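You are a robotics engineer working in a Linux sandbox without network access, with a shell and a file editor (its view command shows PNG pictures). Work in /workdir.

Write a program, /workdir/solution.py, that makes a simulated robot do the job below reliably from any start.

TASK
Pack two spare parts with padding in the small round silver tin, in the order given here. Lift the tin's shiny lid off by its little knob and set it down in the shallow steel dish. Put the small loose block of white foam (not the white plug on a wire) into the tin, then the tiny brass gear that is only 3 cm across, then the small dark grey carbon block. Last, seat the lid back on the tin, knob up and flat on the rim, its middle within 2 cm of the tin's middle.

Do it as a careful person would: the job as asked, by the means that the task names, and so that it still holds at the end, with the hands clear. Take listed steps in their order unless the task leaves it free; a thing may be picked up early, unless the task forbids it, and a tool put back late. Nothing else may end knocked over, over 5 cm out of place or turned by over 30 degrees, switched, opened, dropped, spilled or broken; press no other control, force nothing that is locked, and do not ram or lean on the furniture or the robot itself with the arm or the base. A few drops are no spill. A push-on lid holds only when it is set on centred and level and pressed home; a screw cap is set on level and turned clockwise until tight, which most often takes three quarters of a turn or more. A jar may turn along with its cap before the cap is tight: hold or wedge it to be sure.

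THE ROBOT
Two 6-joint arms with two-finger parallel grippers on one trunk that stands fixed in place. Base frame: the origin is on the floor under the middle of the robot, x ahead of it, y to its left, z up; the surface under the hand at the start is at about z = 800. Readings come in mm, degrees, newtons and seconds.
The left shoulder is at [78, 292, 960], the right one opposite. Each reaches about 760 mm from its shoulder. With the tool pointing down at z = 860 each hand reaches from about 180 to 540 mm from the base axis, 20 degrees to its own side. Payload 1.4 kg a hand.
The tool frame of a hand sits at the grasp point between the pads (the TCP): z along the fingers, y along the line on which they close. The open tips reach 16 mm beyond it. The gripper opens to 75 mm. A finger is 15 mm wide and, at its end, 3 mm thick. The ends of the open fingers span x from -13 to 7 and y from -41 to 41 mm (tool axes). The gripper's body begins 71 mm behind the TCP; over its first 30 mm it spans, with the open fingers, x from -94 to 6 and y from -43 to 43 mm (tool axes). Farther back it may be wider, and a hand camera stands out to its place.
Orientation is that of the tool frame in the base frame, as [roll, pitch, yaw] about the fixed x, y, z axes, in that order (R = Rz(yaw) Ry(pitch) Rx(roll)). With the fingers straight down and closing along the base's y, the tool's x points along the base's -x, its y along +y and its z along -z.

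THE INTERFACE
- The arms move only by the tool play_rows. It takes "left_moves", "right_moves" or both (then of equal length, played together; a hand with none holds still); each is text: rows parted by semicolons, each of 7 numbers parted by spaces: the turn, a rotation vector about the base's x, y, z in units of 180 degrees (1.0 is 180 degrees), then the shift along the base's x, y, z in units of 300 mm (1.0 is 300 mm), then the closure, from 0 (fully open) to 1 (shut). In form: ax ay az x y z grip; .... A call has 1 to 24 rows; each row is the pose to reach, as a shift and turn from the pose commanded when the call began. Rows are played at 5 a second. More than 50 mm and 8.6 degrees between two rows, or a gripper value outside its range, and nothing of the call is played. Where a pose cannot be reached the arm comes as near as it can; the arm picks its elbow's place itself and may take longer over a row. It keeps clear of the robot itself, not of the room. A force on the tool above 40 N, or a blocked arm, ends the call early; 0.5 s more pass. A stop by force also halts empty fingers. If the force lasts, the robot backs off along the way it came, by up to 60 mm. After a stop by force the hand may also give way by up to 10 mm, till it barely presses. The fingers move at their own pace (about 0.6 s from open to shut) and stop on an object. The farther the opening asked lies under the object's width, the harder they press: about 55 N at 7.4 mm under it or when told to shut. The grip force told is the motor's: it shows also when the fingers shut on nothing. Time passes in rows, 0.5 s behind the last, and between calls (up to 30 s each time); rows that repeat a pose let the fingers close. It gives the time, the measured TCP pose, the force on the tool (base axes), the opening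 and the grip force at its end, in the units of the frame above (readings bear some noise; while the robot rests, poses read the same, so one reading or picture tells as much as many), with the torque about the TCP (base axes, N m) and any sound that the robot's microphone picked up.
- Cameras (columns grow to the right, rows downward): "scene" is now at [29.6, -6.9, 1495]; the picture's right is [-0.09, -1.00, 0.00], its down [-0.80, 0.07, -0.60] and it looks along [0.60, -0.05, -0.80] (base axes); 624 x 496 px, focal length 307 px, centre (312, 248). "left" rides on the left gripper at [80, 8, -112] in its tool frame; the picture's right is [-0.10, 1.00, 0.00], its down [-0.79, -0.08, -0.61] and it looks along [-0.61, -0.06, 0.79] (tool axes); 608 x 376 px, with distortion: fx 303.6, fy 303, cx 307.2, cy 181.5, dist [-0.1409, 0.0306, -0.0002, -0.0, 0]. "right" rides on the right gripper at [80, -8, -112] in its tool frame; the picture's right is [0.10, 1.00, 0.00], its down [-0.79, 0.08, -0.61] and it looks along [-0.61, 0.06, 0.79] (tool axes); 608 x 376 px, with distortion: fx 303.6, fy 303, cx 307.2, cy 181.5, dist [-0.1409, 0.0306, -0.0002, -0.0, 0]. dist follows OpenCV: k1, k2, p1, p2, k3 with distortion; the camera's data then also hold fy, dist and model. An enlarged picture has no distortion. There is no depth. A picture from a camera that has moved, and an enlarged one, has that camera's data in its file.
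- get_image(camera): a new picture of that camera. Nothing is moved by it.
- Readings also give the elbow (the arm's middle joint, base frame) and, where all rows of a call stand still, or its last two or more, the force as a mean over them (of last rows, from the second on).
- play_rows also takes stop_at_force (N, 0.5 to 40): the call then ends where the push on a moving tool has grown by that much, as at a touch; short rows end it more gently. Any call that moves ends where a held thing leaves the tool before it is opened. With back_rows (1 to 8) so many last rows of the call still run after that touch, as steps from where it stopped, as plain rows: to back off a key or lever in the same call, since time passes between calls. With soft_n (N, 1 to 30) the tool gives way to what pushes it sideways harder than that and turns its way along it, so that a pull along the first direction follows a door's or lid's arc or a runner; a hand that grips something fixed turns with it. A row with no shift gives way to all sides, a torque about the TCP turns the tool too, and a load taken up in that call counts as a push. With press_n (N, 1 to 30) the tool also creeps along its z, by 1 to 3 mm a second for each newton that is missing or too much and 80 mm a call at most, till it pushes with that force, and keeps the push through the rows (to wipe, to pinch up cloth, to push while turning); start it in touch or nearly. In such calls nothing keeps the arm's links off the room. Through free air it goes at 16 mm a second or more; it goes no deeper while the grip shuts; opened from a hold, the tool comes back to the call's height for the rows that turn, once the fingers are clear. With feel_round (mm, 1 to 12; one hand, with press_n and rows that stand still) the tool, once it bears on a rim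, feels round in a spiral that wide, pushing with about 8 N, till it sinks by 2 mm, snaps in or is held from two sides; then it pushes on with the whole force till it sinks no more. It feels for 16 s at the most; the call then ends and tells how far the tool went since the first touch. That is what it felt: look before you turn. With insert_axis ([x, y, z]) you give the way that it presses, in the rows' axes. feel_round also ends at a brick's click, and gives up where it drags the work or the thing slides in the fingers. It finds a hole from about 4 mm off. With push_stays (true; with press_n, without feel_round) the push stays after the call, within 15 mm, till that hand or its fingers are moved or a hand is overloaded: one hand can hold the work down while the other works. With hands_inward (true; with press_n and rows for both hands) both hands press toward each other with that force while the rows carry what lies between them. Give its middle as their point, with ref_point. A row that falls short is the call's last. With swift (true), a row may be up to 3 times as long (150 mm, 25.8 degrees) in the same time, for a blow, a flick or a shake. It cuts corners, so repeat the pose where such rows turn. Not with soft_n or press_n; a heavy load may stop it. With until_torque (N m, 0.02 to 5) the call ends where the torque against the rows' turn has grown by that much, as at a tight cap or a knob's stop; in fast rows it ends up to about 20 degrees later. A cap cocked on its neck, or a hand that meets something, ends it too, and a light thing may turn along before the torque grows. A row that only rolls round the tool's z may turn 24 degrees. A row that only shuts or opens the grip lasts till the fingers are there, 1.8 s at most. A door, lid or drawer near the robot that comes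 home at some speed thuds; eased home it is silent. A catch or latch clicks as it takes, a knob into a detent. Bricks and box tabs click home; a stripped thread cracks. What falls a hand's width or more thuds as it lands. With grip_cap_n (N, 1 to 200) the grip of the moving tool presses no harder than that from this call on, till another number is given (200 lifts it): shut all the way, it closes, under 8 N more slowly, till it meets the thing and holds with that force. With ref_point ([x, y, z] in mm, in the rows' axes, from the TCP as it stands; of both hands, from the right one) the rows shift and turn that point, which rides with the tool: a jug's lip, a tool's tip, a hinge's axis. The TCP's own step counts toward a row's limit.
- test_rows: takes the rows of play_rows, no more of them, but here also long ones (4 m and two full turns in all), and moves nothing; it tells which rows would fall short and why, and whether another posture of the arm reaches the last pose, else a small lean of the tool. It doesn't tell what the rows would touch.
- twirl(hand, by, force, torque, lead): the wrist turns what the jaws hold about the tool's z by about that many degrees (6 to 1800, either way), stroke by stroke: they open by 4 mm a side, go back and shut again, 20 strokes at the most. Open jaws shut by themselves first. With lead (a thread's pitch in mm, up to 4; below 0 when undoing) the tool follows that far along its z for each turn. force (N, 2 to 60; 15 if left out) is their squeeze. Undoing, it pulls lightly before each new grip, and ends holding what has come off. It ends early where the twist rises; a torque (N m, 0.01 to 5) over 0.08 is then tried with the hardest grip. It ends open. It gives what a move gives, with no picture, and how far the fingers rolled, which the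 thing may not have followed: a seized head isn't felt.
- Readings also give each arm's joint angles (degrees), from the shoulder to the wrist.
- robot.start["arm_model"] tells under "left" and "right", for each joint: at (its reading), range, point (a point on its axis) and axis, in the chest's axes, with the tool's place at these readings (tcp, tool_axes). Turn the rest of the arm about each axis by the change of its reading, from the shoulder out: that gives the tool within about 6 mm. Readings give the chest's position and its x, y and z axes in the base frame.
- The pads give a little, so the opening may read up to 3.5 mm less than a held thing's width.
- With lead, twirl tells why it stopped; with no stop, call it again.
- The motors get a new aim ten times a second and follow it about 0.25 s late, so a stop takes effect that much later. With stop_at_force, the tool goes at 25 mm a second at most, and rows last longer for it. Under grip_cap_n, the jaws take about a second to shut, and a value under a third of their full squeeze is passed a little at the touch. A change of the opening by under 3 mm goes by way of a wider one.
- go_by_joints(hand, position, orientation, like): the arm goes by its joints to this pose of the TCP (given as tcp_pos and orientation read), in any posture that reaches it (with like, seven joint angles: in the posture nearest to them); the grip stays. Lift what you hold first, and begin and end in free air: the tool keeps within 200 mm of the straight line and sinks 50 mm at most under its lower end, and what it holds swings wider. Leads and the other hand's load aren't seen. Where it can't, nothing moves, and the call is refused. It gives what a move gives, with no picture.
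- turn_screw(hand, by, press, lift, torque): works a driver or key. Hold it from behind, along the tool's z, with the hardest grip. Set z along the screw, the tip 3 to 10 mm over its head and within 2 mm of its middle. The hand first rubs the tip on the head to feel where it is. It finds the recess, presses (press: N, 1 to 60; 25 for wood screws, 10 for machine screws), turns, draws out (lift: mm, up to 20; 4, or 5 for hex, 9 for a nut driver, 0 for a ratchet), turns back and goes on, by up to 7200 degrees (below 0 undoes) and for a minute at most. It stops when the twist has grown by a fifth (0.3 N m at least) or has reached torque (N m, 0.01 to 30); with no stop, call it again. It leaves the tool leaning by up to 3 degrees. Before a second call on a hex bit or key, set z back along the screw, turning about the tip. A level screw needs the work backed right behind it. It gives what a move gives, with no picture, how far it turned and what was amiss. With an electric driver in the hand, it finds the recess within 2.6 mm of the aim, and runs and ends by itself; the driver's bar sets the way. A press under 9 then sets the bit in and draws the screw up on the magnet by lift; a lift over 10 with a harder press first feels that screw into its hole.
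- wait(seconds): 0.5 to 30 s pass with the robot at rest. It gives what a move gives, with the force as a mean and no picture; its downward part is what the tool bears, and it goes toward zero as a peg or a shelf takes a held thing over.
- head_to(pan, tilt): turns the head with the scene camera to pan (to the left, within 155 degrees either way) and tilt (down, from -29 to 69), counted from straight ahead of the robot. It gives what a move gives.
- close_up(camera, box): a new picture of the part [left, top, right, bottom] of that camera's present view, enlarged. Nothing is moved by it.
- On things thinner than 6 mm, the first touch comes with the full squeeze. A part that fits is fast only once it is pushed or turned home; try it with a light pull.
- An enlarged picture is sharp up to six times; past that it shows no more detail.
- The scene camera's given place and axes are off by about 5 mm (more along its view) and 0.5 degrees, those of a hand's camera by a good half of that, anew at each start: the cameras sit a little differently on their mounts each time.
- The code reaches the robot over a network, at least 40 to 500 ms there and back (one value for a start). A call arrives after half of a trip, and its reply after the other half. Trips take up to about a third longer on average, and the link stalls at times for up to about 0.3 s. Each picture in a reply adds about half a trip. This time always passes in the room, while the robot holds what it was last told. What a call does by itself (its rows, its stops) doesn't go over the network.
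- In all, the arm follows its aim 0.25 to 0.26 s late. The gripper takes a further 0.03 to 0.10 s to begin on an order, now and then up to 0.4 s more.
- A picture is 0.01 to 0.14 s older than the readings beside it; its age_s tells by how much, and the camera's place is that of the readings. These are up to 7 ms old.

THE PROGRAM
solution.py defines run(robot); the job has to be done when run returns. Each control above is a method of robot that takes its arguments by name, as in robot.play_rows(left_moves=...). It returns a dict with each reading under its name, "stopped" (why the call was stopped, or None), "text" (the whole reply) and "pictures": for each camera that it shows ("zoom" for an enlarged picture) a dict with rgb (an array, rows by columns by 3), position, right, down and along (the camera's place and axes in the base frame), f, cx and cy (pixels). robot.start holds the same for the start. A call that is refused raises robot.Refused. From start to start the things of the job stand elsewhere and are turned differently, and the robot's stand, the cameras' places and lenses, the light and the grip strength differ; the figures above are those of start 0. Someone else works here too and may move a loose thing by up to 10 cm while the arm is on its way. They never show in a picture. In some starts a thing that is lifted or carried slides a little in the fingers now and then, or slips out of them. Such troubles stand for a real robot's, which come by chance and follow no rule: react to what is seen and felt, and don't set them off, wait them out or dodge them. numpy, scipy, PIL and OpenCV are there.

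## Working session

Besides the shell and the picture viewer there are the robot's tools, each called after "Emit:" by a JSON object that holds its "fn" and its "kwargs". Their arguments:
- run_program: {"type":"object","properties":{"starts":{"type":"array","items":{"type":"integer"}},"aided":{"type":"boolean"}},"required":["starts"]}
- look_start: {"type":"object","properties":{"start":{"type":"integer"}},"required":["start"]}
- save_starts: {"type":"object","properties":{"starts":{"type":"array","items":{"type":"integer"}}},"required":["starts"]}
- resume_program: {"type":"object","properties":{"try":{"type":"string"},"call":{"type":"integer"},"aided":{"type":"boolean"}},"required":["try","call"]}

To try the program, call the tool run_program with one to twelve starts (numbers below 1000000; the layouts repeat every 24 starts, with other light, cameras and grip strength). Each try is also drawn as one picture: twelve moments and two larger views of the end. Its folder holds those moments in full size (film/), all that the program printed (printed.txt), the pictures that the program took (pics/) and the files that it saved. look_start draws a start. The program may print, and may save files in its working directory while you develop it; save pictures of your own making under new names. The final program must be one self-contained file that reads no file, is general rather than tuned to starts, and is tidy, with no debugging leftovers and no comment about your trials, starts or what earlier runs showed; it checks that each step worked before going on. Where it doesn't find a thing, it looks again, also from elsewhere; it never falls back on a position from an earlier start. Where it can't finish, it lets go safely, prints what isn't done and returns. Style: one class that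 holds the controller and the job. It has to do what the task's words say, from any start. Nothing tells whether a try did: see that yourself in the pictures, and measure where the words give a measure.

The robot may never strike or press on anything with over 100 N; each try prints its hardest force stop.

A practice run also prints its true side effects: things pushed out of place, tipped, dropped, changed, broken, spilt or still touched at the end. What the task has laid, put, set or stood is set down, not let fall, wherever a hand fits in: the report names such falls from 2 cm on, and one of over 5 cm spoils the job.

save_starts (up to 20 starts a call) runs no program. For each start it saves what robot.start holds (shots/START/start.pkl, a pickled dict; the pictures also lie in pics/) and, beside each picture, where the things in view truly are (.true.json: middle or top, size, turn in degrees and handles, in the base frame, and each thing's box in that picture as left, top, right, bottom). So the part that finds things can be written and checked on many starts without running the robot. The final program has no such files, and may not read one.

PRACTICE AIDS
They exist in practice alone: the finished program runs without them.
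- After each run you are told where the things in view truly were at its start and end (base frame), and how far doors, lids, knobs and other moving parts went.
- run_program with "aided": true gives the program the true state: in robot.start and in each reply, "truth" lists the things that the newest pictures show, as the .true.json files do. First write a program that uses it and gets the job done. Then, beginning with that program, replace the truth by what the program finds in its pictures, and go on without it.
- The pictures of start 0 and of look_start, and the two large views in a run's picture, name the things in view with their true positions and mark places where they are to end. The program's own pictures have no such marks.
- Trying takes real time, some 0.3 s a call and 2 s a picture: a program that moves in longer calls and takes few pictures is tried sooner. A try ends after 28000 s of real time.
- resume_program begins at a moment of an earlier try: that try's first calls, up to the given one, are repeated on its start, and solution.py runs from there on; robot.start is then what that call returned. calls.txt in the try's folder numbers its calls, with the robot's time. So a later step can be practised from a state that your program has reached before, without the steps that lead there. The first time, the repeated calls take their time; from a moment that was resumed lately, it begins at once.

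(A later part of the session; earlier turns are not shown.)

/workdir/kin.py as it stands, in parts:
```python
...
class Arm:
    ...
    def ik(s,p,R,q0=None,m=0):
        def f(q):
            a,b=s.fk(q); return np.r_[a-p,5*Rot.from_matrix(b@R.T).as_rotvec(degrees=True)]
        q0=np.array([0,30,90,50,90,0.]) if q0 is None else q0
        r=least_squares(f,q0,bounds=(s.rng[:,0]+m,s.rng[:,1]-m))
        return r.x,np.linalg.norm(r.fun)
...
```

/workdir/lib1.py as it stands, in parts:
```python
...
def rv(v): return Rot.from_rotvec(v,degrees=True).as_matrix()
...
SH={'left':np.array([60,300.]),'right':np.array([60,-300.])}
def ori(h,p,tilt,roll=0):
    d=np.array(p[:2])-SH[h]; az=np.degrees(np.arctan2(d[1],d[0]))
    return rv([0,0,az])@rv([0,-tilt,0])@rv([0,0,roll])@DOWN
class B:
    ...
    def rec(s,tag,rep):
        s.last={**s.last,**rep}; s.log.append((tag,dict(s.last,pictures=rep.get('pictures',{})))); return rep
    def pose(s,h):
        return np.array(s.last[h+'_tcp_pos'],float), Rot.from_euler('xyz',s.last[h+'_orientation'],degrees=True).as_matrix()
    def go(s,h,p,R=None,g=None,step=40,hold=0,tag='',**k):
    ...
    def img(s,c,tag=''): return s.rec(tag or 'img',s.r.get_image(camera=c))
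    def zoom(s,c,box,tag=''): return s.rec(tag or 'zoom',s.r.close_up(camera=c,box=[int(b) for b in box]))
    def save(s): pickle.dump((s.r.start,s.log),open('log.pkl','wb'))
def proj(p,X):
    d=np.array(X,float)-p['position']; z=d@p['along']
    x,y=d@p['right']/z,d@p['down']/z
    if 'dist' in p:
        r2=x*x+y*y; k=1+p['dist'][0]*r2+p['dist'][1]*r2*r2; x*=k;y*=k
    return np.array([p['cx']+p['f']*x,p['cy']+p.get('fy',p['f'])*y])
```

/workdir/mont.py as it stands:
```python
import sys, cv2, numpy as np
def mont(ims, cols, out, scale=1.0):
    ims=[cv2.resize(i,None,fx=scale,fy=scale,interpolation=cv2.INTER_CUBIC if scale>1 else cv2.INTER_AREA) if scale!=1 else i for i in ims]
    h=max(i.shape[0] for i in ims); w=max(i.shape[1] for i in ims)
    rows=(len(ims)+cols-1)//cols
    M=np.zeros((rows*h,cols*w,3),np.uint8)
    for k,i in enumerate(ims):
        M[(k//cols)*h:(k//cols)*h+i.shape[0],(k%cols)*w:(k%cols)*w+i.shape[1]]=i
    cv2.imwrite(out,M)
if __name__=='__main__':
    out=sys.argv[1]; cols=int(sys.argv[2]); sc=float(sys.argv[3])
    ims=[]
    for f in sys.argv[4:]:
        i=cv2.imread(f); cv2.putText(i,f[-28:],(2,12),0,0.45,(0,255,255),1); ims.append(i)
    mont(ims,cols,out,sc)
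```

View /workdir/runs/004_start0/film.png

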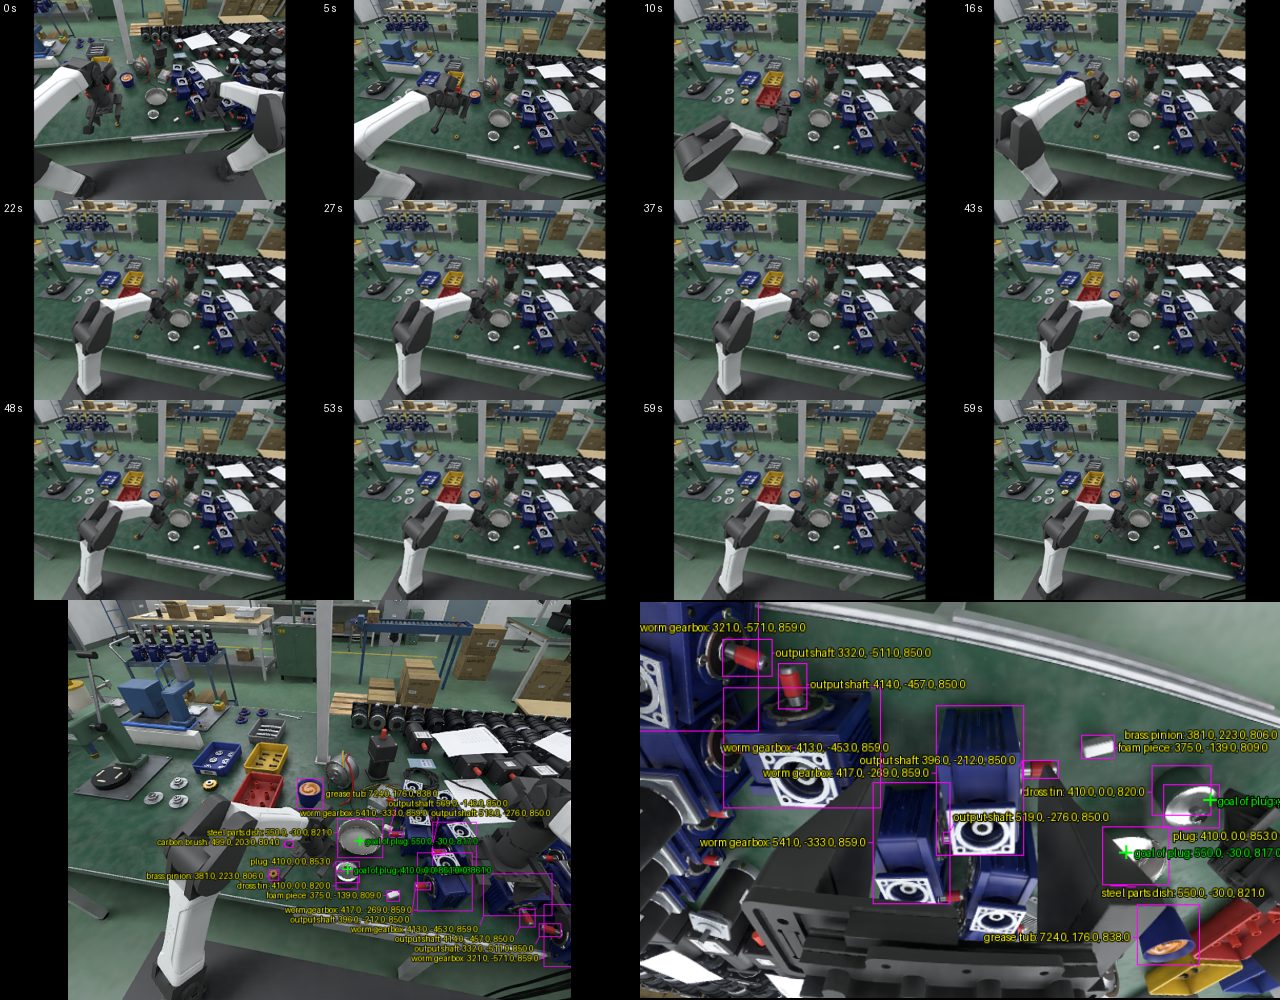

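```bash
cd /workdir; python3 - <<'E'
import pickle, numpy as np, re
from kin import *
from lib1 import ori as ori2
st,log=pickle.load(open('runs/004_start0/log.pkl','rb'))
A=Arm(st['arm_model']['left'],np.array(st['chest position']))
gos=[r for t,r in log if t in('go','touch')]
lines=[l for l in open('runs/004_start0/printed.txt') if ' p [' in l]
R=ori2('left',[420,100],20)
np.set_printoptions(suppress=True,linewidth=200)
for l,r in list(zip(lines,gos))[8:]:
    p=np.array(re.search(r'p \[(.*?)\]',l).group(1).split(),float)
    q=np.array(r['left_joint angles'])[A.k]
    Rm=Rot.from_euler('xyz',r['left_orientation'],degrees=True).as_matrix()
    qm,_=A.ik(np.array(r['left_tcp_pos']),Rm,q)
    qc,_=A.ik(p,R,q)
    print(p,qc.round(2),'lag',(qc-qm).round(2),'model',(qm-q).round(1))
E
```

```text
[420. 100. 900.] [29.03 23.72 94.02 42.27 89.99 -0.02] lag [ 0.3   0.94  0.21 -0.15 -0.07 -0.71] model [ 0.  -0.   0.  -0.1  0.1  0.1]
[420. 100. 900.] [29.03 23.72 94.02 42.27 89.99 -0.02] lag [ 0.25  0.85  0.31 -0.26 -0.05 -0.66] model [-0.   0.1 -0.1  0.   0.   0. ]
[420. 100. 898.] [29.03 23.83 94.33 41.85 89.99 -0.02] lag [ 0.28  0.62  0.57 -0.19 -0.04 -0.63] model [-0.1  0.  -0.   0.   0.   0. ]
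[420. 100. 896.] [29.03 23.94 94.64 41.43 89.99 -0.02] lag [ 0.28  0.67  0.84 -0.41 -0.04 -0.63] model [-0.1 -0.  -0.  -0.1  0.   0. ]
[420. 100. 894.] [29.03 24.05 94.95 41.01 89.99 -0.02] lag [ 0.29  0.81  0.77 -0.49 -0.04 -0.62] model [-0.1 -0.1 -0.  -0.   0.   0. ]
[420. 100. 892.] [29.03 24.17 95.25 40.59 89.99 -0.02] lag [ 0.24  0.85  0.8  -0.54 -0.06 -0.67] model [-0.   0.  -0.   0.   0.   0.1]
[420. 100. 894.] [29.03 24.05 94.95 41.01 89.99 -0.02] lag [ 0.24  0.74  0.52 -0.17 -0.06 -0.67] model [-0.   0.  -0.1  0.1  0.   0.1]
[420. 100. 896.] [29.03 23.94 94.64 41.43 89.99 -0.02] lag [ 0.27  0.62  0.2   0.28 -0.05 -0.64] model [ 0.1  0.  -0.1 -0.   0.   0. ]
[420. 100. 898.] [29.03 23.83 94.33 41.85 89.99 -0.02] lag [ 0.32  0.54 -0.07  0.33 -0.03 -0.6 ] model [ 0. -0.  0.  0.  0. -0.]
[420. 100. 900.] [29.03 23.72 94.02 42.27 89.99 -0.02] lag [ 0.28  0.41 -0.32  0.41  0.   -0.53] model [-0.1  0.  -0.1  0.1 -0.  -0.1]
[422. 100. 900.] [28.89 24.09 93.48 42.43 89.94 -0.15] lag [ 0.18  0.82 -0.32  0.29 -0.04 -0.63] model [ 0.  -0.   0.1 -0.1 -0.  -0. ]
[424. 100. 900.] [28.75 24.47 92.94 42.6  89.89 -0.28] lag [ 0.16  1.05 -0.48  0.33 -0.04 -0.65] model [-0.  -0.1  0.  -0.  -0.1 -0. ]
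[426. 100. 900.] [28.61 24.85 92.39 42.77 89.84 -0.41] lag [ 0.09  1.08 -0.37  0.19 -0.07 -0.71] model [-0.1 -0.  -0.   0.1 -0.1  0. ]
[428. 100. 900.] [28.48 25.23 91.84 42.94 89.8  -0.54] lag [-0.03  0.76 -0.14  0.19 -0.21 -0.83] model [ 0.   0.1 -0.1  0.1  0.   0.1]
[426. 100. 900.] [28.61 24.85 92.39 42.77 89.84 -0.41] lag [ 0.06  0.48  0.29  0.13 -0.14 -0.65] model [-0.  -0.  -0.  -0.1 -0.  -0.1]
[424. 100. 900.] [28.75 24.47 92.94 42.6  89.89 -0.28] lag [ 0.16  0.12  0.81 -0.03 -0.11 -0.56] model [-0.  -0.   0.  -0.1 -0.  -0. ]
[422. 100. 900.] [28.89 24.09 93.48 42.43 89.94 -0.15] lag [ 0.25 -0.25  0.74 -0.3  -0.04 -0.38] model [-0.1  0.   0.   0.  -0.  -0.1]
[420. 100. 900.] [29.03 23.72 94.02 42.27 89.99 -0.02] lag [ 0.27 -0.51  0.77 -0.36 -0.03 -0.36] model [-0.  -0.1  0.  -0.1  0.   0. ]
[420. 102. 900.] [28.78 23.51 94.31 42.18 89.9  -0.26] lag [ 0.14 -0.54  0.92 -0.49 -0.07 -0.48] model [-0.1  0.  -0.  -0.  -0.  -0.1]
[420. 104. 900.] [28.52 23.31 94.6  42.09 89.81 -0.49] lag [ 0.05 -0.46  0.79 -0.53 -0.14 -0.67] model [-0.  -0.   0.   0.  -0.   0.1]
[420. 106. 900.] [28.27 23.11 94.89 42.01 89.73 -0.74] lag [-0.11 -0.31  0.52 -0.41 -0.16 -0.72] model [-0.  0. -0.  0. -0. -0.]
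[420. 104. 900.] [28.52 23.31 94.6  42.09 89.81 -0.49] lag [ 0.1  -0.13  0.2  -0.27 -0.09 -0.52] model [-0.1 -0.1  0.  -0.  -0.1 -0.1]
[420. 102. 900.] [28.78 23.51 94.31 42.18 89.9  -0.26] lag [ 0.18  0.05 -0.06 -0.19 -0.03 -0.35] model [-0.  -0.  -0.  -0.  -0.1 -0. ]
[420. 100. 900.] [29.03 23.72 94.02 42.27 89.99 -0.02] lag [ 0.28  0.26 -0.38 -0.08 -0.06 -0.16] model [ 0.  -0.   0.1 -0.1  0.   0. ]
[420. 100. 880.] [29.03 24.93 96.99 38.09 89.99 -0.02] lag [ 0.32  1.08  0.74 -0.33  0.05 -0.13] model [-0.1  0.   0.   0.  -0.1  0. ]
[420. 100. 860.] [29.03 26.44 99.59 33.97 89.99 -0.02] lag [ 0.3   0.94  0.35 -0.19  0.04 -0.15] model [-0.1 -0.1  0.  -0.  -0.1  0. ]
[420. 100. 850.] [ 29.03  27.3  100.76  31.94  89.99  -0.02] lag [ 0.2   1.    0.38 -0.29 -0.09 -0.24] model [ 0.  -0.  -0.   0.   0.1  0. ]
[420. 100. 850.] [ 29.03  27.3  100.76  31.94  89.99  -0.02] lag [ 0.24  1.    0.38 -0.28  0.02 -0.2 ] model [-0.   0.1 -0.   0.  -0.  -0. ]
[420. 100. 850.] [ 29.03  27.3  100.76  31.94  89.99  -0.02] lag [ 0.14  1.    0.31 -0.21 -0.08 -0.2 ] model [-0.  -0.   0.1 -0.   0.1 -0. ]
[420. 100. 850.] [ 29.03  27.3  100.76  31.94  89.99  -0.02] lag [ 0.18  1.03  0.27 -0.2  -0.06 -0.16] model [-0.1 -0.   0.1 -0.1  0.  -0.1]
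[420. 100. 850.] [ 29.03  27.3  100.76  31.94  89.99  -0.02] lag [ 0.15  0.94  0.27 -0.21 -0.07 -0.19] model [-0.  -0.   0.1 -0.   0.1 -0. ]
[420. 100. 850.] [ 29.03  27.3  100.76  31.94  89.99  -0.02] lag [ 0.18  0.9   0.25 -0.04  0.04 -0.16] model [-0.   0.   0.  -0.   0.  -0.1]
[420. 100. 850.] [ 29.03  27.3  100.76  31.94  89.99  -0.02] lag [ 0.17  0.91  0.22 -0.03  0.03 -0.17] model [-0.  -0.   0.  -0.   0.1 -0. ]
[420. 100. 850.] [ 29.03  27.3  100.76  31.94  89.99  -0.02] lag [ 0.17  0.91  0.21 -0.01  0.03 -0.17] model [-0.  -0.   0.1 -0.   0.1 -0. ]
[420. 100. 850.] [ 29.03  27.3  100.76  31.94  89.99  -0.02] lag [ 0.17  0.91  0.21 -0.01  0.03 -0.17] model [-0.  -0.   0.1 -0.   0.1 -0. ]
[420. 100. 842.] [ 29.03  28.04 101.64  30.33  89.99  -0.02] lag [ 0.18  1.07  0.63 -0.6   0.04 -0.16] model [-0.1  0.1  0.  -0.1  0.  -0.1]
[420. 100. 834.] [ 29.03  28.82 102.46  28.73  89.99  -0.02] lag [ 0.12  1.01  0.6  -0.61  0.02 -0.22] model [ 0.   0.  -0.   0.   0.1 -0. ]
[420. 100. 826.] [ 29.03  29.64 103.22  27.15  89.99  -0.02] lag [ 0.16  1.    0.42 -0.42  0.03 -0.18] model [-0.  -0.1  0.  -0.   0.1 -0. ]
[420. 100. 818.] [ 29.03  30.5  103.93  25.57  89.99  -0.02] lag [ 0.13  1.06  0.31 -0.46  0.02 -0.21] model [-0.   0.   0.  -0.1 -0.  -0. ]
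[420. 100. 810.] [ 29.03  31.41 104.58  24.02  89.99  -0.02] lag [ 0.24  1.04  0.5  -0.54  0.02 -0.2 ] model [-0.   0.1 -0.  -0.   0.1 -0. ]
[420. 100. 802.] [ 29.03  32.36 105.18  22.47  89.99  -0.02] lag [ 0.11  1.96  1.01 -1.97  0.01 -0.23] model [ 0.  -0.   0.1 -0.1  0.1  0. ]
[420. 100. 802.] [ 29.03  32.36 105.18  22.47  89.99  -0.02] lag [ 0.17  1.95  1.02 -1.97  0.13 -0.18] model [-0.   0.   0.1 -0.1 -0.  -0. ]
[420. 100. 798.] [ 29.03  32.84 105.46  21.71  89.99  -0.02] lag [ 0.23  2.41  1.27 -2.68  0.16 -0.12] model [-0.   0.  -0.  -0.  -0.1 -0.1]
[420. 100. 794.] [ 29.03  33.34 105.72  20.95  89.99  -0.02] lag [ 0.23  2.85  1.52 -3.37  0.12 -0.21] model [-0.  -0.  -0.   0.   0.1 -0. ]
[420. 100. 834.] [ 29.03  28.82 102.46  28.73  89.99  -0.02] lag [ 0.25 -0.77 -1.15 -0.09  0.14 -0.19] model [-0.  -0.   0.1 -0.1  0.1  0.1]
```

```bash
cd /workdir; cat lib1.py > solution.py; cat >> solution.py <<'E'
def tilt_for(h,p,roll=0):
    r=np.linalg.norm(np.array(p[:2])-SH[h])
    return max(15,(r+25+0.35*(p[2]-860)-469)/4.4)
def run(robot):
    b=B(robot)
    T={t['name']:t for t in robot.start['truth']}
    for h,sg in (('left',1),('right',-1)):
        p,R=b.pose(h)
        if p[2]<1000:
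            b.go(h,p+[0,0,40]); b.go(h,[p[0],p[1],1000],rv([0,-20,0])@R)
        p=[290,sg*440,1040]; b.go(h,p,ori(h,p,15))
    b.rec('head',robot.head_to(pan=0,tilt=57))
    r=b.img('scene'); sc=r['pictures']['scene']; T.update({t['name']:t for t in r['truth']})
    for x in (340,560):
        for y in (200,-130):
            u=proj(sc,[x,y,800]); w=sc['f']*0.27
            b.zoom('scene',[u[0]-w,u[1]-w*0.795,u[0]+w,u[1]+w*0.795],'tile')
    for h,ns in (('right',['foam piece','plug','steel parts dish']),('left',['brass pinion','carbon brush','plug'])):
        for n in ns:
            c=np.array(T[n]['centre']); 
            top=np.r_[c[:2],940]; R=ori(h,c,tilt_for(h,top)); b.go(h,top,R)
            for z in ((900,) if n in('plug','steel parts dish') else (875,835)):
                b.go(h,np.r_[c[:2],z],R); b.img(h,n)
                b.zoom(h,[154,0,454,186],n)
            b.go(h,top,R)
        sg=1 if h=='left' else -1
        b.go(h,[380,sg*150,1020],ori(h,[380,sg*150],20))
        p=[290,sg*440,1040]; b.go(h,p,ori(h,p,15))
    if abs(sc['f']-306.8)<0.1:
        p=np.array([380,60,1020.]); v=p-sc['position']; v[1]=0; v/=np.linalg.norm(v); z=np.array([0,-1.,0])
        b.go('left',[380,200,1030],ori('left',[380,200],40))
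        b.go('left',[420,100,1020],ori('left',[420,100],85))
        R=np.c_[v,np.cross(z,v),z]
        for g,RR in ((0,R),(1,R),(1,R@rv([0,0,45])),(1,R@rv([0,0,90]))):
            b.go('left',p,RR,g=g,hold=2)
            u=proj(sc,b.pose('left')[0]-b.pose('left')[1][:,2]*25); b.zoom('scene',[u[0]-52,u[1]-41,u[0]+52,u[1]+41],'finger')
    b.save()
E
```

```text
(no output)
```

Emit:
{"fn": "run_program", "kwargs": {"starts": [0,5,8,13], "aided": true}}

```text
start 0: the program ran to its end; ended at 61 s after 63 calls; force stops 0; side effects: none; picture: runs/005_start0/film.png
truly, at the start (base frame, mm): plug middle [410.0, 0.0, 853.0], turned -180.0 degrees; steel parts dish middle [550.0, -30.0, 821.0], turned 180.0 degrees; foam piece middle [375.0, -139.0, 809.0]; dross tin middle [410.0, 0.0, 820.0], turned -180.0 degrees; brass pinion middle [381.0, 223.0, 806.0], turned 38.0 degrees; carbon brush middle [499.0, 203.0, 804.0], turned -120.0 degrees; worm gearbox middle [417.0, -269.0, 859.0], turned -164.0 degrees; output shaft middle [396.0, -212.0, 850.0], turned to -0.0 degrees (shut -2.0, open 2.0); worm gearbox middle [413.0, -453.0, 859.0], turned -80.0 degrees; output shaft middle [414.0, -457.0, 850.0], turned to 0.0 degrees (shut -2.0, open 2.0); output shaft middle [332.0, -511.0, 850.0], turned to -0.0 degrees (shut -2.0, open 2.0); output shaft middle [519.0, -276.0, 850.0], turned to -0.0 degrees (shut -2.0, open 2.0); worm gearbox middle [541.0, -333.0, 859.0], turned -162.0 degrees; worm gearbox middle [321.0, -571.0, 859.0], turned 166.0 degrees; worm gearbox middle [575.0, -207.0, 859.0], turned -178.0 degrees; output shaft middle [569.0, -146.0, 850.0], turned to -0.0 degrees (shut -2.0, open 2.0)
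truly, at the end (base frame, mm): plug middle [410.0, 0.0, 853.0], turned -180.0 degrees; steel parts dish middle [550.0, -30.0, 821.0], turned 180.0 degrees; foam piece middle [375.0, -139.0, 809.0]; dross tin middle [410.0, 0.0, 820.0], turned -180.0 degrees; brass pinion middle [381.0, 223.0, 806.0], turned 38.0 degrees; output shaft middle [332.0, -511.0, 850.0], turned to -0.0 degrees (shut -2.0, open 2.0); worm gearbox middle [413.0, -453.0, 859.0], turned -80.0 degrees; worm gearbox middle [321.0, -571.0, 859.0], turned 166.0 degrees; output shaft middle [414.0, -457.0, 850.0], turned to 0.0 degrees (shut -2.0, open 2.0); gear motor middle [445.0, -576.0, 922.0], turned -172.0 degrees; worm gearbox middle [417.0, -269.0, 859.0], turned -164.0 degrees; output shaft middle [396.0, -212.0, 850.0], turned to -0.0 degrees (shut -2.0, open 2.0); output shaft middle [569.0, -146.0, 850.0], turned to -0.0 degrees (shut -2.0, open 2.0); worm gearbox middle [541.0, -333.0, 859.0], turned -162.0 degrees; output shaft middle [519.0, -276.0, 850.0], turned to -0.0 degrees (shut -2.0, open 2.0); gear motor middle [435.0, -699.0, 922.0], turned -170.0 degrees
truly, parts that move: output shaft turns from -2 (shut) to 2 (open) degrees: -0 at the start, -0 to -0 on the way, -0 at the end; output shaft turns from -2 (shut) to 2 (open) degrees: 0 at the start, 0 to 0 on the way, 0 at the end; output shaft turns from -2 (shut) to 2 (open) degrees: -0 at the start, -0 to -0 on the way, -0 at the end; output shaft turns from -2 (shut) to 2 (open) degrees: -0 at the start, -0 to -0 on the way, -0 at the end; output shaft turns from -2 (shut) to 2 (open) degrees: -0 at the start, -0 to -0 on the way, -0 at the end; output shaft turns from -2 (shut) to 2 (open) degrees: -0 at the start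, -0 to -0 on the way, -0 at the end; output shaft turns from -2 (shut) to 2 (open) degrees: -0 at the start, -0 to -0 on the way, -0 at the end
.0 0.1 t 34.1 None ["left joints allow a turn about the tool's z of: [120.0, -120.0]"]
 left p [499. 203. 875.] err [ 1.  -1.9  6. ] [-0.2 -0.8 -0.3] F [1.9, -1.7, 1.9] 75.0 0.0 t 35.2 None ["left joints allow a turn about the tool's z of: [120.0, -120.0]"]
 left p [499. 203. 835.] err [ 1.1 -2.2  6. ] [-0.2 -0.7 -0.3] F [2.7, -0.4, 2.2] 75.0 0.0 t 36.6 None ["left joints allow a turn about the tool's z of: [120.0, -120.0]"]
 left p [499. 203. 940.] err [-1.5 -0.4 -7.5] [ 0.2  0.9 -0.2] F [-1.1, -0.6, -2.2] 75.0 0.0 t 38.3 None ["left joints allow a turn about the tool's z of: [120.0, -120.0]"]
 left p [410.   0. 940.] err [-0.7  1.1  3. ] [-0.4 -0.2  0.2] F [-8.6, 8.1, -3.1] 75.0 0.1 t 40.2 None ["left joints allow a turn about the tool's z of: [120.0, -120.0]"]
 left p [410.   0. 900.] err [ 0.5 -1.3  6.8] [-0.6 -0.4  0.1] F [2.7, -2.9, 3.3] 75.0 0.1 t 41.0 None ["left joints allow a turn about the tool's z of: [120.0, -120.0]"]
 left p [410.   0. 940.] err [-0.3 -0.5  4.1] [-0.5 -0.3  0. ] F [-5.6, 5.8, -3.2] 75.0 0.0 t 42.4 None ["left joints allow a turn about the tool's z of: [120.0, -120.0]"]
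 left p [ 380.  150. 1020.] err [ 1.3 -4.  -1.9] [ 0.3  0.2 -0. ] F [6.5, -3.5, 3.5] 75.0 0.1 t 44.2 None ["left joints allow a turn about the tool's z of: [120.0, -120.0]"]
 left p [ 290.  440. 1040.] err [0.9 1.4 0. ] [ 0.  -0.2 -0.1] F [-2.4, -2.3, -1.1] 75.0 0.1 t 46.4 None ["left joints allow a turn about the tool's z of: [120.0, -120.0]"]
 left p [ 380.  200. 1030.] err [-1.5  2.   4.3] [-0.8 -0.4  0.4] F [-0.5, 1.5, 0.2] 75.0 0.1 t 48.5 None ["left joints allow a turn about the tool's z of: [120.0, -120.0]"]
 left p [ 420.  100. 1020.] err [1.3 1.9 3.4] [-0.3  0.1  0.3] F [-1.1, -0.3, 3.2] 75.0 0.1 t 50.6 None ["left joints allow a turn about the tool's z of: [110.0, -110.0]"]
 left p [ 380.   60. 1020.] err [-2.  -0.3 -1.2] [-0.   0.5  0.1] F [-2.5, 0.7, -0.6] 75.0 0.1 t 53.4 None ["left joints allow a turn about the tool's z of: [80.0, -150.0]"]
 left p [ 380.   60. 1020.] err [-1.7 -0.4 -1.1] [-0.   0.2  0.1] F [-2.9, 1.0, -0.3] 0.1 36.5 t 55.3 None ["left joints allow a turn about the tool's z of: [80.0, -150.0]"]
 left p [ 380.   60. 1020.] err [1.7 0.5 3.5] [-0.  -0.2 -0.1] F [1.5, 0.5, 1.5] 0.1 36.8 t 57.8 None ["left joints allow a turn about the tool's z of: [30.0, -200.0]"]
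 left p [ 380.   60. 1020.] err [-0.6  0.8 -1.6] [-1.8  1.6 -0.4] F [-3.2, -0.2, 2.5] 0.1 37.4 t 60.3 None ["left joints allow a turn about the tool's z of: [0.0, -240.0]"]

start 5: the program ran to its end; ended at 41 s after 51 calls; force stops 0; side effects: none; picture: runs/005_start5/film.png
truly, at the start (base frame, mm): plug middle [460.0, 0.0, 853.0], turned 180.0 degrees; steel parts dish middle [595.0, 3.0, 821.0], turned 84.0 degrees; foam piece middle [425.0, -139.0, 809.0]; dross tin middle [460.0, 0.0, 820.0], turned 180.0 degrees; brass pinion middle [392.0, 239.0, 806.0], turned -92.0 degrees; carbon brush middle [619.0, 189.0, 804.0], turned 61.0 degrees; output shaft middle [446.0, -212.0, 850.0], turned to -0.0 degrees (shut -2.0, open 2.0); worm gearbox middle [466.0, -269.0, 859.0], turned -164.0 degrees; output shaft middle [619.0, -146.0, 850.0], turned to -0.0 degrees (shut -2.0, open 2.0); worm gearbox middle [625.0, -207.0, 859.0], turned -178.0 degrees; worm gearbox middle [463.0, -454.0, 859.0], turned -80.0 degrees; worm gearbox middle [591.0, -333.0, 859.0], turned -162.0 degrees
truly, at the end (base frame, mm): plug middle [460.0, 0.0, 853.0], turned 180.0 degrees; steel parts dish middle [595.0, 3.0, 821.0], turned 84.0 degrees; foam piece middle [425.0, -139.0, 809.0]; dross tin middle [460.0, 0.0, 820.0], turned 180.0 degrees; brass pinion middle [392.0, 239.0, 806.0], turned -92.0 degrees; carbon brush middle [619.0, 189.0, 804.0], turned 61.0 degrees; output shaft middle [382.0, -511.0, 850.0], turned to -0.0 degrees (shut -2.0, open 2.0); worm gearbox middle [371.0, -571.0, 859.0], turned 166.0 degrees; worm gearbox middle [463.0, -454.0, 859.0], turned -80.0 degrees; output shaft middle [464.0, -457.0, 850.0], turned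 to 0.0 degrees (shut -2.0, open 2.0); gear motor middle [494.0, -577.0, 922.0], turned -172.0 degrees; worm gearbox middle [466.0, -269.0, 859.0], turned -164.0 degrees; output shaft middle [446.0, -212.0, 850.0], turned to -0.0 degrees (shut -2.0, open 2.0); worm gearbox middle [591.0, -333.0, 859.0], turned -162.0 degrees; output shaft middle [568.0, -276.0, 850.0], turned to -0.0 degrees (shut -2.0, open 2.0); gear motor middle [485.0, -699.0, 922.0], turned -170.0 degrees
truly, parts that move: output shaft turns from -2 (shut) to 2 (open) degrees: -0 at the start, -0 to -0 on the way, -0 at the end; output shaft turns from -2 (shut) to 2 (open) degrees: -0 at the start, -0 to -0 on the way, -0 at the end; output shaft turns from -2 (shut) to 2 (open) degrees: -0 at the start, -0 to -0 on the way, -0 at the end; output shaft turns from -2 (shut) to 2 (open) degrees: 0 at the start, 0 to 0 on the way, 0 at the end; output shaft turns from -2 (shut) to 2 (open) degrees: -0 at the start, -0 to -0 on the way, -0 at the end; output shaft turns from -2 (shut) to 2 (open) degrees: -0 at the start, -0 to -0 on the way, -0 at the end; output shaft turns from -2 (shut) to 2 (open) degrees: -0 at the start, -0 to -0 on the way, -0 at the end; output shaft turns from -2 (shut) to 2 (open) degrees: -0 at the start, -0 to -0 on the way, -0 at the end
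] F [6.2, 3.9, 3.5] 74.7 0.1 t 20.6 None ["right joints allow a turn about the tool's z of: [120.0, -120.0]"]
 right p [ 290. -440. 1040.] err [-0.3  0.4 -1.1] [-0.1 -0.2  0. ] F [-3.9, 3.7, -5.2] 74.7 0.1 t 22.8 None ["right joints allow a turn about the tool's z of: [120.0, -120.0]"]
 left p [392. 239. 940.] err [-4.3  0.9 -0.3] [-0.2  0.3  0.6] F [-4.7, 1.5, -1.1] 75.0 0.1 t 24.8 None ["left joints allow a turn about the tool's z of: [120.0, -120.0]"]
 left p [392. 239. 875.] err [0.4 0.  4.7] [-0.4 -0.4  0.5] F [0.6, -0.2, 2.5] 75.0 0.1 t 25.7 None ["left joints allow a turn about the tool's z of: [120.0, -120.0]"]
 left p [392. 239. 835.] err [1.5 0.5 3.9] [-0.3 -0.4  0.5] F [-0.1, 0.0, 3.0] 75.0 0.1 t 26.8 None ["left joints allow a turn about the tool's z of: [120.0, -120.0]"]
 left p [392. 239. 940.] err [ 0.7 -1.3 -4.4] [-0.1  0.7 -0. ] F [-0.9, 1.2, -3.2] 75.0 0.0 t 28.2 None ["left joints allow a turn about the tool's z of: [120.0, -120.0]"]
 left p [619. 189. 940.] err [1.5 0.2 5.8] [-0.1 -0.6  0.1] F [-12.6, 2.5, -3.5] 75.0 0.1 t 29.9 None ["left joints allow a turn about the tool's z of: [120.0, -120.0]"]
 left p [619. 189. 875.] err [1.7 0.1 5. ] [-0.2 -0.5  0.2] F [2.5, -0.7, 0.8] 75.0 0.2 t 30.9 None ["left joints allow a turn about the tool's z of: [120.0, -120.0]"]
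 left p [619. 189. 835.] err [2.3 1.  6.8] [-0.2 -0.6  0.3] F [-1.0, 0.7, 1.8] 75.0 0.0 t 31.9 None ["left joints allow a turn about the tool's z of: [120.0, -120.0]"]
 left p [619. 189. 940.] err [ -0.6   2.5 -10.4] [0.1 0.9 0.4] F [-8.4, 0.8, -4.3] 75.0 0.0 t 33.5 None ["left joints allow a turn about the tool's z of: [120.0, -120.0]"]
 left p [460.   0. 940.] err [1.9 1.9 9.3] [-0.8 -1.3  0. ] F [1.9, -1.3, 1.0] 75.0 0.0 t 35.5 None ["left joints allow a turn about the tool's z of: [120.0, -120.0]"]
 left p [460.   0. 900.] err [0.  1.2 2.5] [-0.1 -0.2 -0.1] F [3.2, -2.4, 1.3] 75.0 0.1 t 36.2 None ["left joints allow a turn about the tool's z of: [120.0, -120.0]"]
 left p [460.   0. 940.] err [1.  1.9 5.8] [-0.5 -0.9  0. ] F [-9.4, 6.9, -3.6] 75.0 0.1 t 37.4 None ["left joints allow a turn about the tool's z of: [120.0, -120.0]"]
 left p [ 380.  150. 1020.] err [ 3.5 -3.2  0.3] [ 0.  -0.2  0. ] F [2.1, -1.7, 0.4] 75.0 0.1 t 39.0 None ["left joints allow a turn about the tool's z of: [120.0, -120.0]"]
 left p [ 290.  440. 1040.] err [-1.7  0.7  0.6] [ 0.3 -0.1  0.1] F [-1.6, -2.3, -2.0] 75.0 0.0 t 41.1 None ["left joints allow a turn about the tool's z of: [120.0, -120.0]"]

start 8: the program ran to its end; ended at 38 s after 51 calls; force stops 0; side effects: none; picture: runs/005_start8/film.png
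truly, at the start (base frame, mm): plug middle [360.0, -50.0, 853.0], turned 180.0 degrees; steel parts dish middle [500.0, -80.0, 821.0], turned 180.0 degrees; foam piece middle [325.0, -189.0, 809.0]; dross tin middle [360.0, -50.0, 820.0], turned 180.0 degrees; brass pinion middle [333.0, 82.0, 806.0], turned 86.0 degrees; carbon brush middle [440.0, 43.0, 804.0], turned 5.0 degrees; output shaft middle [346.0, -262.0, 850.0], turned to -0.0 degrees (shut -2.0, open 2.0); worm gearbox middle [366.0, -319.0, 859.0], turned -164.0 degrees; output shaft middle [468.0, -326.0, 850.0], turned to -0.0 degrees (shut -2.0, open 2.0); output shaft middle [519.0, -196.0, 850.0], turned to -0.0 degrees (shut -2.0, open 2.0); worm gearbox middle [525.0, -257.0, 859.0], turned -178.0 degrees; worm gearbox middle [491.0, -383.0, 859.0], turned -162.0 degrees; worm gearbox middle [363.0, -504.0, 859.0], turned -80.0 degrees; output shaft middle [364.0, -507.0, 850.0], turned to 0.0 degrees (shut -2.0, open 2.0); white connector middle [576.0, -182.0, 808.0], turned -108.0 degrees; output shaft middle [607.0, -310.0, 850.0], turned to -0.0 degrees (shut -2.0, open 2.0)
truly, at the end (base frame, mm): plug middle [360.0, -50.0, 853.0], turned 180.0 degrees; steel parts dish middle [500.0, -80.0, 821.0], turned 180.0 degrees; foam piece middle [325.0, -189.0, 809.0]; dross tin middle [360.0, -50.0, 820.0], turned 180.0 degrees; brass pinion middle [333.0, 82.0, 806.0], turned 86.0 degrees; carbon brush middle [440.0, 43.0, 804.0], turned 5.0 degrees; worm gearbox middle [363.0, -504.0, 859.0], turned -80.0 degrees; output shaft middle [364.0, -507.0, 850.0], turned to 0.0 degrees (shut -2.0, open 2.0); output shaft middle [282.0, -561.0, 850.0], turned to -0.0 degrees (shut -2.0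, open 2.0); worm gearbox middle [366.0, -319.0, 859.0], turned -164.0 degrees; worm gearbox middle [271.0, -621.0, 859.0], turned 166.0 degrees; output shaft middle [346.0, -262.0, 850.0], turned to -0.0 degrees (shut -2.0, open 2.0); gear motor middle [394.0, -627.0, 922.0], turned -172.0 degrees; worm gearbox middle [491.0, -383.0, 859.0], turned -162.0 degrees; output shaft middle [468.0, -326.0, 850.0], turned to -0.0 degrees (shut -2.0, open 2.0); worm gearbox middle [525.0, -257.0, 859.0], turned -178.0 degrees
truly, parts that move: output shaft turns from -2 (shut) to 2 (open) degrees: -0 at the start, -0 to -0 on the way, -0 at the end; output shaft turns from -2 (shut) to 2 (open) degrees: -0 at the start, -0 to -0 on the way, -0 at the end; output shaft turns from -2 (shut) to 2 (open) degrees: -0 at the start, -0 to -0 on the way, -0 at the end; output shaft turns from -2 (shut) to 2 (open) degrees: 0 at the start, 0 to 0 on the way, 0 at the end; output shaft turns from -2 (shut) to 2 (open) degrees: -0 at the start, -0 to -0 on the way, -0 at the end; output shaft turns from -2 (shut) to 2 (open) degrees: -0 at the start, -0 to -0 on the way, -0 at the end; output shaft turns from -2 (shut) to 2 (open) degrees: -0 at the start, -0 to -0 on the way, -0 at the end
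6, 3.8, 3.3] 74.8 0.0 t 18.1 None ["right joints allow a turn about the tool's z of: [120.0, -120.0]"]
 right p [ 290. -440. 1040.] err [-2.2 -3.2 -1.7] [-0.4 -0.3  0.1] F [-1.6, 2.3, -0.6] 74.8 0.0 t 20.3 None ["right joints allow a turn about the tool's z of: [120.0, -120.0]"]
 left p [333.  82. 940.] err [0.8 4.6 0.2] [ 0.3 -0.1  0.6] F [-1.8, 0.9, 0.2] 74.7 0.1 t 22.9 None ["left joints allow a turn about the tool's z of: [120.0, -120.0]"]
 left p [333.  82. 875.] err [ 4.  -0.2  3.8] [-0.3 -0.8  0.3] F [1.9, -1.4, 1.8] 74.7 0.0 t 23.9 None ["left joints allow a turn about the tool's z of: [120.0, -120.0]"]
 left p [333.  82. 835.] err [ 3.3 -0.2  2.3] [-0.1 -0.6  0.3] F [0.6, -0.6, 1.4] 74.7 0.1 t 24.9 None ["left joints allow a turn about the tool's z of: [120.0, -120.0]"]
 left p [333.  82. 940.] err [ 0.8  2.5 -6.8] [0.7 0.4 0.3] F [0.4, 1.3, -3.5] 74.7 0.2 t 26.2 None ["left joints allow a turn about the tool's z of: [120.0, -120.0]"]
 left p [440.  43. 940.] err [-1.7  0.2  2.5] [-0.  -0.6 -0.2] F [-9.8, 5.0, -4.5] 74.7 0.1 t 27.6 None ["left joints allow a turn about the tool's z of: [120.0, -120.0]"]
 left p [440.  43. 875.] err [ 2.1 -3.7  6. ] [-0.3 -0.9 -0.2] F [0.4, -0.7, 2.0] 74.7 0.1 t 28.5 None ["left joints allow a turn about the tool's z of: [120.0, -120.0]"]
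 left p [440.  43. 835.] err [ 1.3 -5.4  4.2] [-0.1 -0.5 -0.1] F [-0.1, -0.1, 1.4] 74.7 0.1 t 29.5 None ["left joints allow a turn about the tool's z of: [120.0, -120.0]"]
 left p [440.  43. 940.] err [ -2.7   0.  -10.2] [0.7 0.6 0. ] F [0.1, -2.0, -1.7] 74.7 0.0 t 30.9 None ["left joints allow a turn about the tool's z of: [120.0, -120.0]"]
 left p [360. -50. 940.] err [1.  1.9 2. ] [-0.2 -0.4  0.3] F [1.5, -1.3, 1.0] 74.7 0.0 t 32.2 None ["left joints allow a turn about the tool's z of: [120.0, -120.0]"]
 left p [360. -50. 900.] err [ 3.2 -1.   6.1] [-0.5 -0.6  0.2] F [1.7, -3.3, 2.0] 74.7 0.0 t 33.0 None ["left joints allow a turn about the tool's z of: [120.0, -120.0]"]
 left p [360. -50. 940.] err [1.4 0.1 0.8] [-0.2 -0.3  0.1] F [-6.8, 8.4, -1.7] 74.7 0.0 t 33.9 None ["left joints allow a turn about the tool's z of: [120.0, -120.0]"]
 left p [ 380.  150. 1020.] err [ 4.5 -1.6 -5.4] [0.3 0.1 0.3] F [1.1, -1.7, 0.0] 74.7 0.1 t 35.7 None ["left joints allow a turn about the tool's z of: [120.0, -120.0]"]
 left p [ 290.  440. 1040.] err [-4.4  0.7  2.2] [ 0.4 -0.   0. ] F [-2.9, -2.7, -4.5] 74.7 0.0 t 37.9 None ["left joints allow a turn about the tool's z of: [120.0, -120.0]"]

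start 13: the program ran to its end; ended at 44 s after 53 calls; force stops 0; side effects: none; picture: runs/005_start13/film.png
truly, at the start (base frame, mm): plug middle [360.0, 50.0, 853.0], turned -180.0 degrees; steel parts dish middle [500.0, 20.0, 821.0], turned 180.0 degrees; foam piece middle [325.0, -89.0, 809.0]; dross tin middle [360.0, 50.0, 820.0], turned -180.0 degrees; brass pinion middle [287.0, 225.0, 806.0], turned -135.0 degrees; carbon brush middle [447.0, 266.0, 804.0], turned -87.0 degrees; output shaft middle [364.0, -407.0, 850.0], turned to 0.0 degrees (shut -2.0, open 2.0); worm gearbox middle [363.0, -403.0, 859.0], turned -80.0 degrees; gear motor middle [395.0, -526.0, 922.0], turned -172.0 degrees; worm gearbox middle [491.0, -283.0, 859.0], turned -162.0 degrees; gear motor middle [512.0, -594.0, 922.0], turned -175.0 degrees; output shaft middle [282.0, -461.0, 850.0], turned to -0.0 degrees (shut -2.0, open 2.0); worm gearbox middle [271.0, -521.0, 859.0], turned 166.0 degrees; output shaft middle [469.0, -226.0, 850.0], turned to -0.0 degrees (shut -2.0, open 2.0); worm gearbox middle [636.0, -264.0, 859.0], turned -156.0 degrees; worm gearbox middle [367.0, -219.0, 859.0], turned -164.0 degrees
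truly, at the end (base frame, mm): plug middle [360.0, 50.0, 853.0], turned -180.0 degrees; steel parts dish middle [500.0, 20.0, 821.0], turned 180.0 degrees; foam piece middle [325.0, -89.0, 809.0]; dross tin middle [360.0, 50.0, 820.0], turned -180.0 degrees; brass pinion middle [287.0, 225.0, 806.0], turned -135.0 degrees; carbon brush middle [447.0, 266.0, 804.0], turned -87.0 degrees; output shaft middle [282.0, -461.0, 850.0], turned to -0.0 degrees (shut -2.0, open 2.0); worm gearbox middle [271.0, -521.0, 859.0], turned 166.0 degrees; worm gearbox middle [363.0, -403.0, 859.0], turned -80.0 degrees; output shaft middle [364.0, -407.0, 850.0], turned to 0.0 degrees (shut -2.0, open 2.0); gear motor middle [395.0, -526.0, 922.0], turned -172.0 degrees; gear motor middle [385.0, -649.0, 922.0], turned -170.0 degrees; worm gearbox middle [367.0, -219.0, 859.0], turned -164.0 degrees; worm gearbox middle [491.0, -283.0, 859.0], turned -162.0 degrees; output shaft middle [316.0, -699.0, 850.0], turned to -0.0 degrees (shut -2.0, open 2.0); gear motor middle [512.0, -594.0, 922.0], turned -175.0 degrees
truly, parts that move: output shaft turns from -2 (shut) to 2 (open) degrees: 0 at the start, 0 to 0 on the way, 0 at the end; output shaft turns from -2 (shut) to 2 (open) degrees: -0 at the start, -0 to -0 on the way, -0 at the end; output shaft turns from -2 (shut) to 2 (open) degrees: -0 at the start, -0 to -0 on the way, -0 at the end; output shaft turns from -2 (shut) to 2 (open) degrees: -0 at the start, -0 to -0 on the way, -0 at the end; output shaft turns from -2 (shut) to 2 (open) degrees: -0 at the start, -0 to -0 on the way, -0 at the end; output shaft turns from -2 (shut) to 2 (open) degrees: -0 at the start, -0 to -0 on the way, -0 at the end; output shaft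 turns from -2 (shut) to 2 (open) degrees: -0 at the start, -0 to -0 on the way, -0 at the end; output shaft turns from -2 (shut) to 2 (open) degrees: -0 at the start, -0 to -0 on the way, -0 at the end
4.9 0.1 t 23.2 None ["right joints allow a turn about the tool's z of: [120.0, -120.0]"]
 right p [ 290. -440. 1040.] err [-0.1  0.7 -0.3] [-0.1 -0.  -0.4] F [-3.3, 3.0, -4.6] 74.9 0.1 t 25.4 None ["right joints allow a turn about the tool's z of: [120.0, -120.0]"]
 left p [287. 225. 940.] err [ 0.8 -1.1  2.6] [-0.2 -0.3 -0.1] F [0.4, 0.9, 1.5] 74.9 0.2 t 27.4 None ["left joints allow a turn about the tool's z of: [120.0, -120.0]"]
 left p [287. 225. 875.] err [ 2.7 -2.4  3.3] [-0.2 -0.4 -0.1] F [0.8, -0.7, 2.3] 74.9 0.1 t 28.5 None ["left joints allow a turn about the tool's z of: [120.0, -120.0]"]
 left p [287. 225. 835.] err [ 1.9 -2.2  2.4] [-0.2 -0.3 -0. ] F [-0.5, 0.7, 1.4] 74.9 0.0 t 29.7 None ["left joints allow a turn about the tool's z of: [120.0, -120.0]"]
 left p [287. 225. 940.] err [-0.6  0.1 -6. ] [ 0.1  0.6 -0. ] F [0.9, -1.7, -3.3] 74.9 0.0 t 31.3 None ["left joints allow a turn about the tool's z of: [120.0, -120.0]"]
 left p [447. 266. 940.] err [-1.8  1.   2.2] [-0.  -0.4 -0.6] F [-8.4, -0.2, -2.2] 74.9 0.1 t 32.9 None ["left joints allow a turn about the tool's z of: [120.0, -120.0]"]
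 left p [447. 266. 875.] err [ 1.7 -0.7  6.9] [-0.1 -0.7 -0.5] F [-0.7, 0.6, 2.2] 74.9 0.1 t 33.9 None ["left joints allow a turn about the tool's z of: [120.0, -120.0]"]
 left p [447. 266. 835.] err [ 2.1 -0.4  4.4] [-0.  -0.4 -0.4] F [1.2, -0.3, 3.7] 74.9 0.0 t 35.1 None ["left joints allow a turn about the tool's z of: [120.0, -120.0]"]
 left p [447. 266. 940.] err [ 0.1  0.7 -6.7] [-0.   0.9 -0.3] F [-1.4, 0.3, -2.6] 74.9 0.1 t 36.7 None ["left joints allow a turn about the tool's z of: [120.0, -120.0]"]
 left p [360.  50. 940.] err [0.  0.1 0.6] [-0.7 -0.5  0.2] F [-3.2, 3.3, -1.2] 74.9 0.3 t 38.5 None ["left joints allow a turn about the tool's z of: [120.0, -120.0]"]
 left p [360.  50. 900.] err [ 0.6 -1.9  3.6] [-0.7 -0.4  0.1] F [0.5, -0.3, 2.4] 74.9 0.0 t 39.3 None ["left joints allow a turn about the tool's z of: [120.0, -120.0]"]
 left p [360.  50. 940.] err [-1.2 -0.3 -6.5] [ 0.4  0.7 -0. ] F [-3.0, 3.1, -3.6] 74.9 0.1 t 40.5 None ["left joints allow a turn about the tool's z of: [120.0, -120.0]"]
 left p [ 380.  150. 1020.] err [-1.  -0.1 -7.7] [ 0.4  0.9 -0.1] F [0.2, -1.3, -0.8] 74.9 0.0 t 41.9 None ["left joints allow a turn about the tool's z of: [120.0, -120.0]"]
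 left p [ 290.  440. 1040.] err [ 0.2  1.6 -1. ] [ 0.3 -0.1  0.1] F [-2.9, -3.2, -6.0] 74.9 0.1 t 44.1 None ["left joints allow a turn about the tool's z of: [120.0, -120.0]"]
```

```bash
cd /workdir; python3 - <<'E'
import pickle, cv2, numpy as np
from mont import mont
st,log=pickle.load(open('runs/005_start0/log.pkl','rb'))
mont([r['pictures']['zoom']['rgb'][60:420,100:520,::-1] for t,r in log if t=='finger'],4,'v/a.png',1.1)
for t,r in log:
    if t=='finger': p=r['pictures']['zoom']; print(p['f'], (np.array(r['left_tcp_pos'])-p['position'])@p['along'])
st,log=pickle.load(open('runs/005_start5/log.pkl','rb'))
ims=[]
for t,r in log:
    for c,p in r['pictures'].items():
        if c in('left','right'): ims.append(p['rgb'][:,:,::-1])
mont(ims,3,'v/b.png',0.9)
E
```

```text
1841.0 587.0922800000001
1841.0 587.1719400000001
1841.0 585.16598
1841.0 588.18956
```

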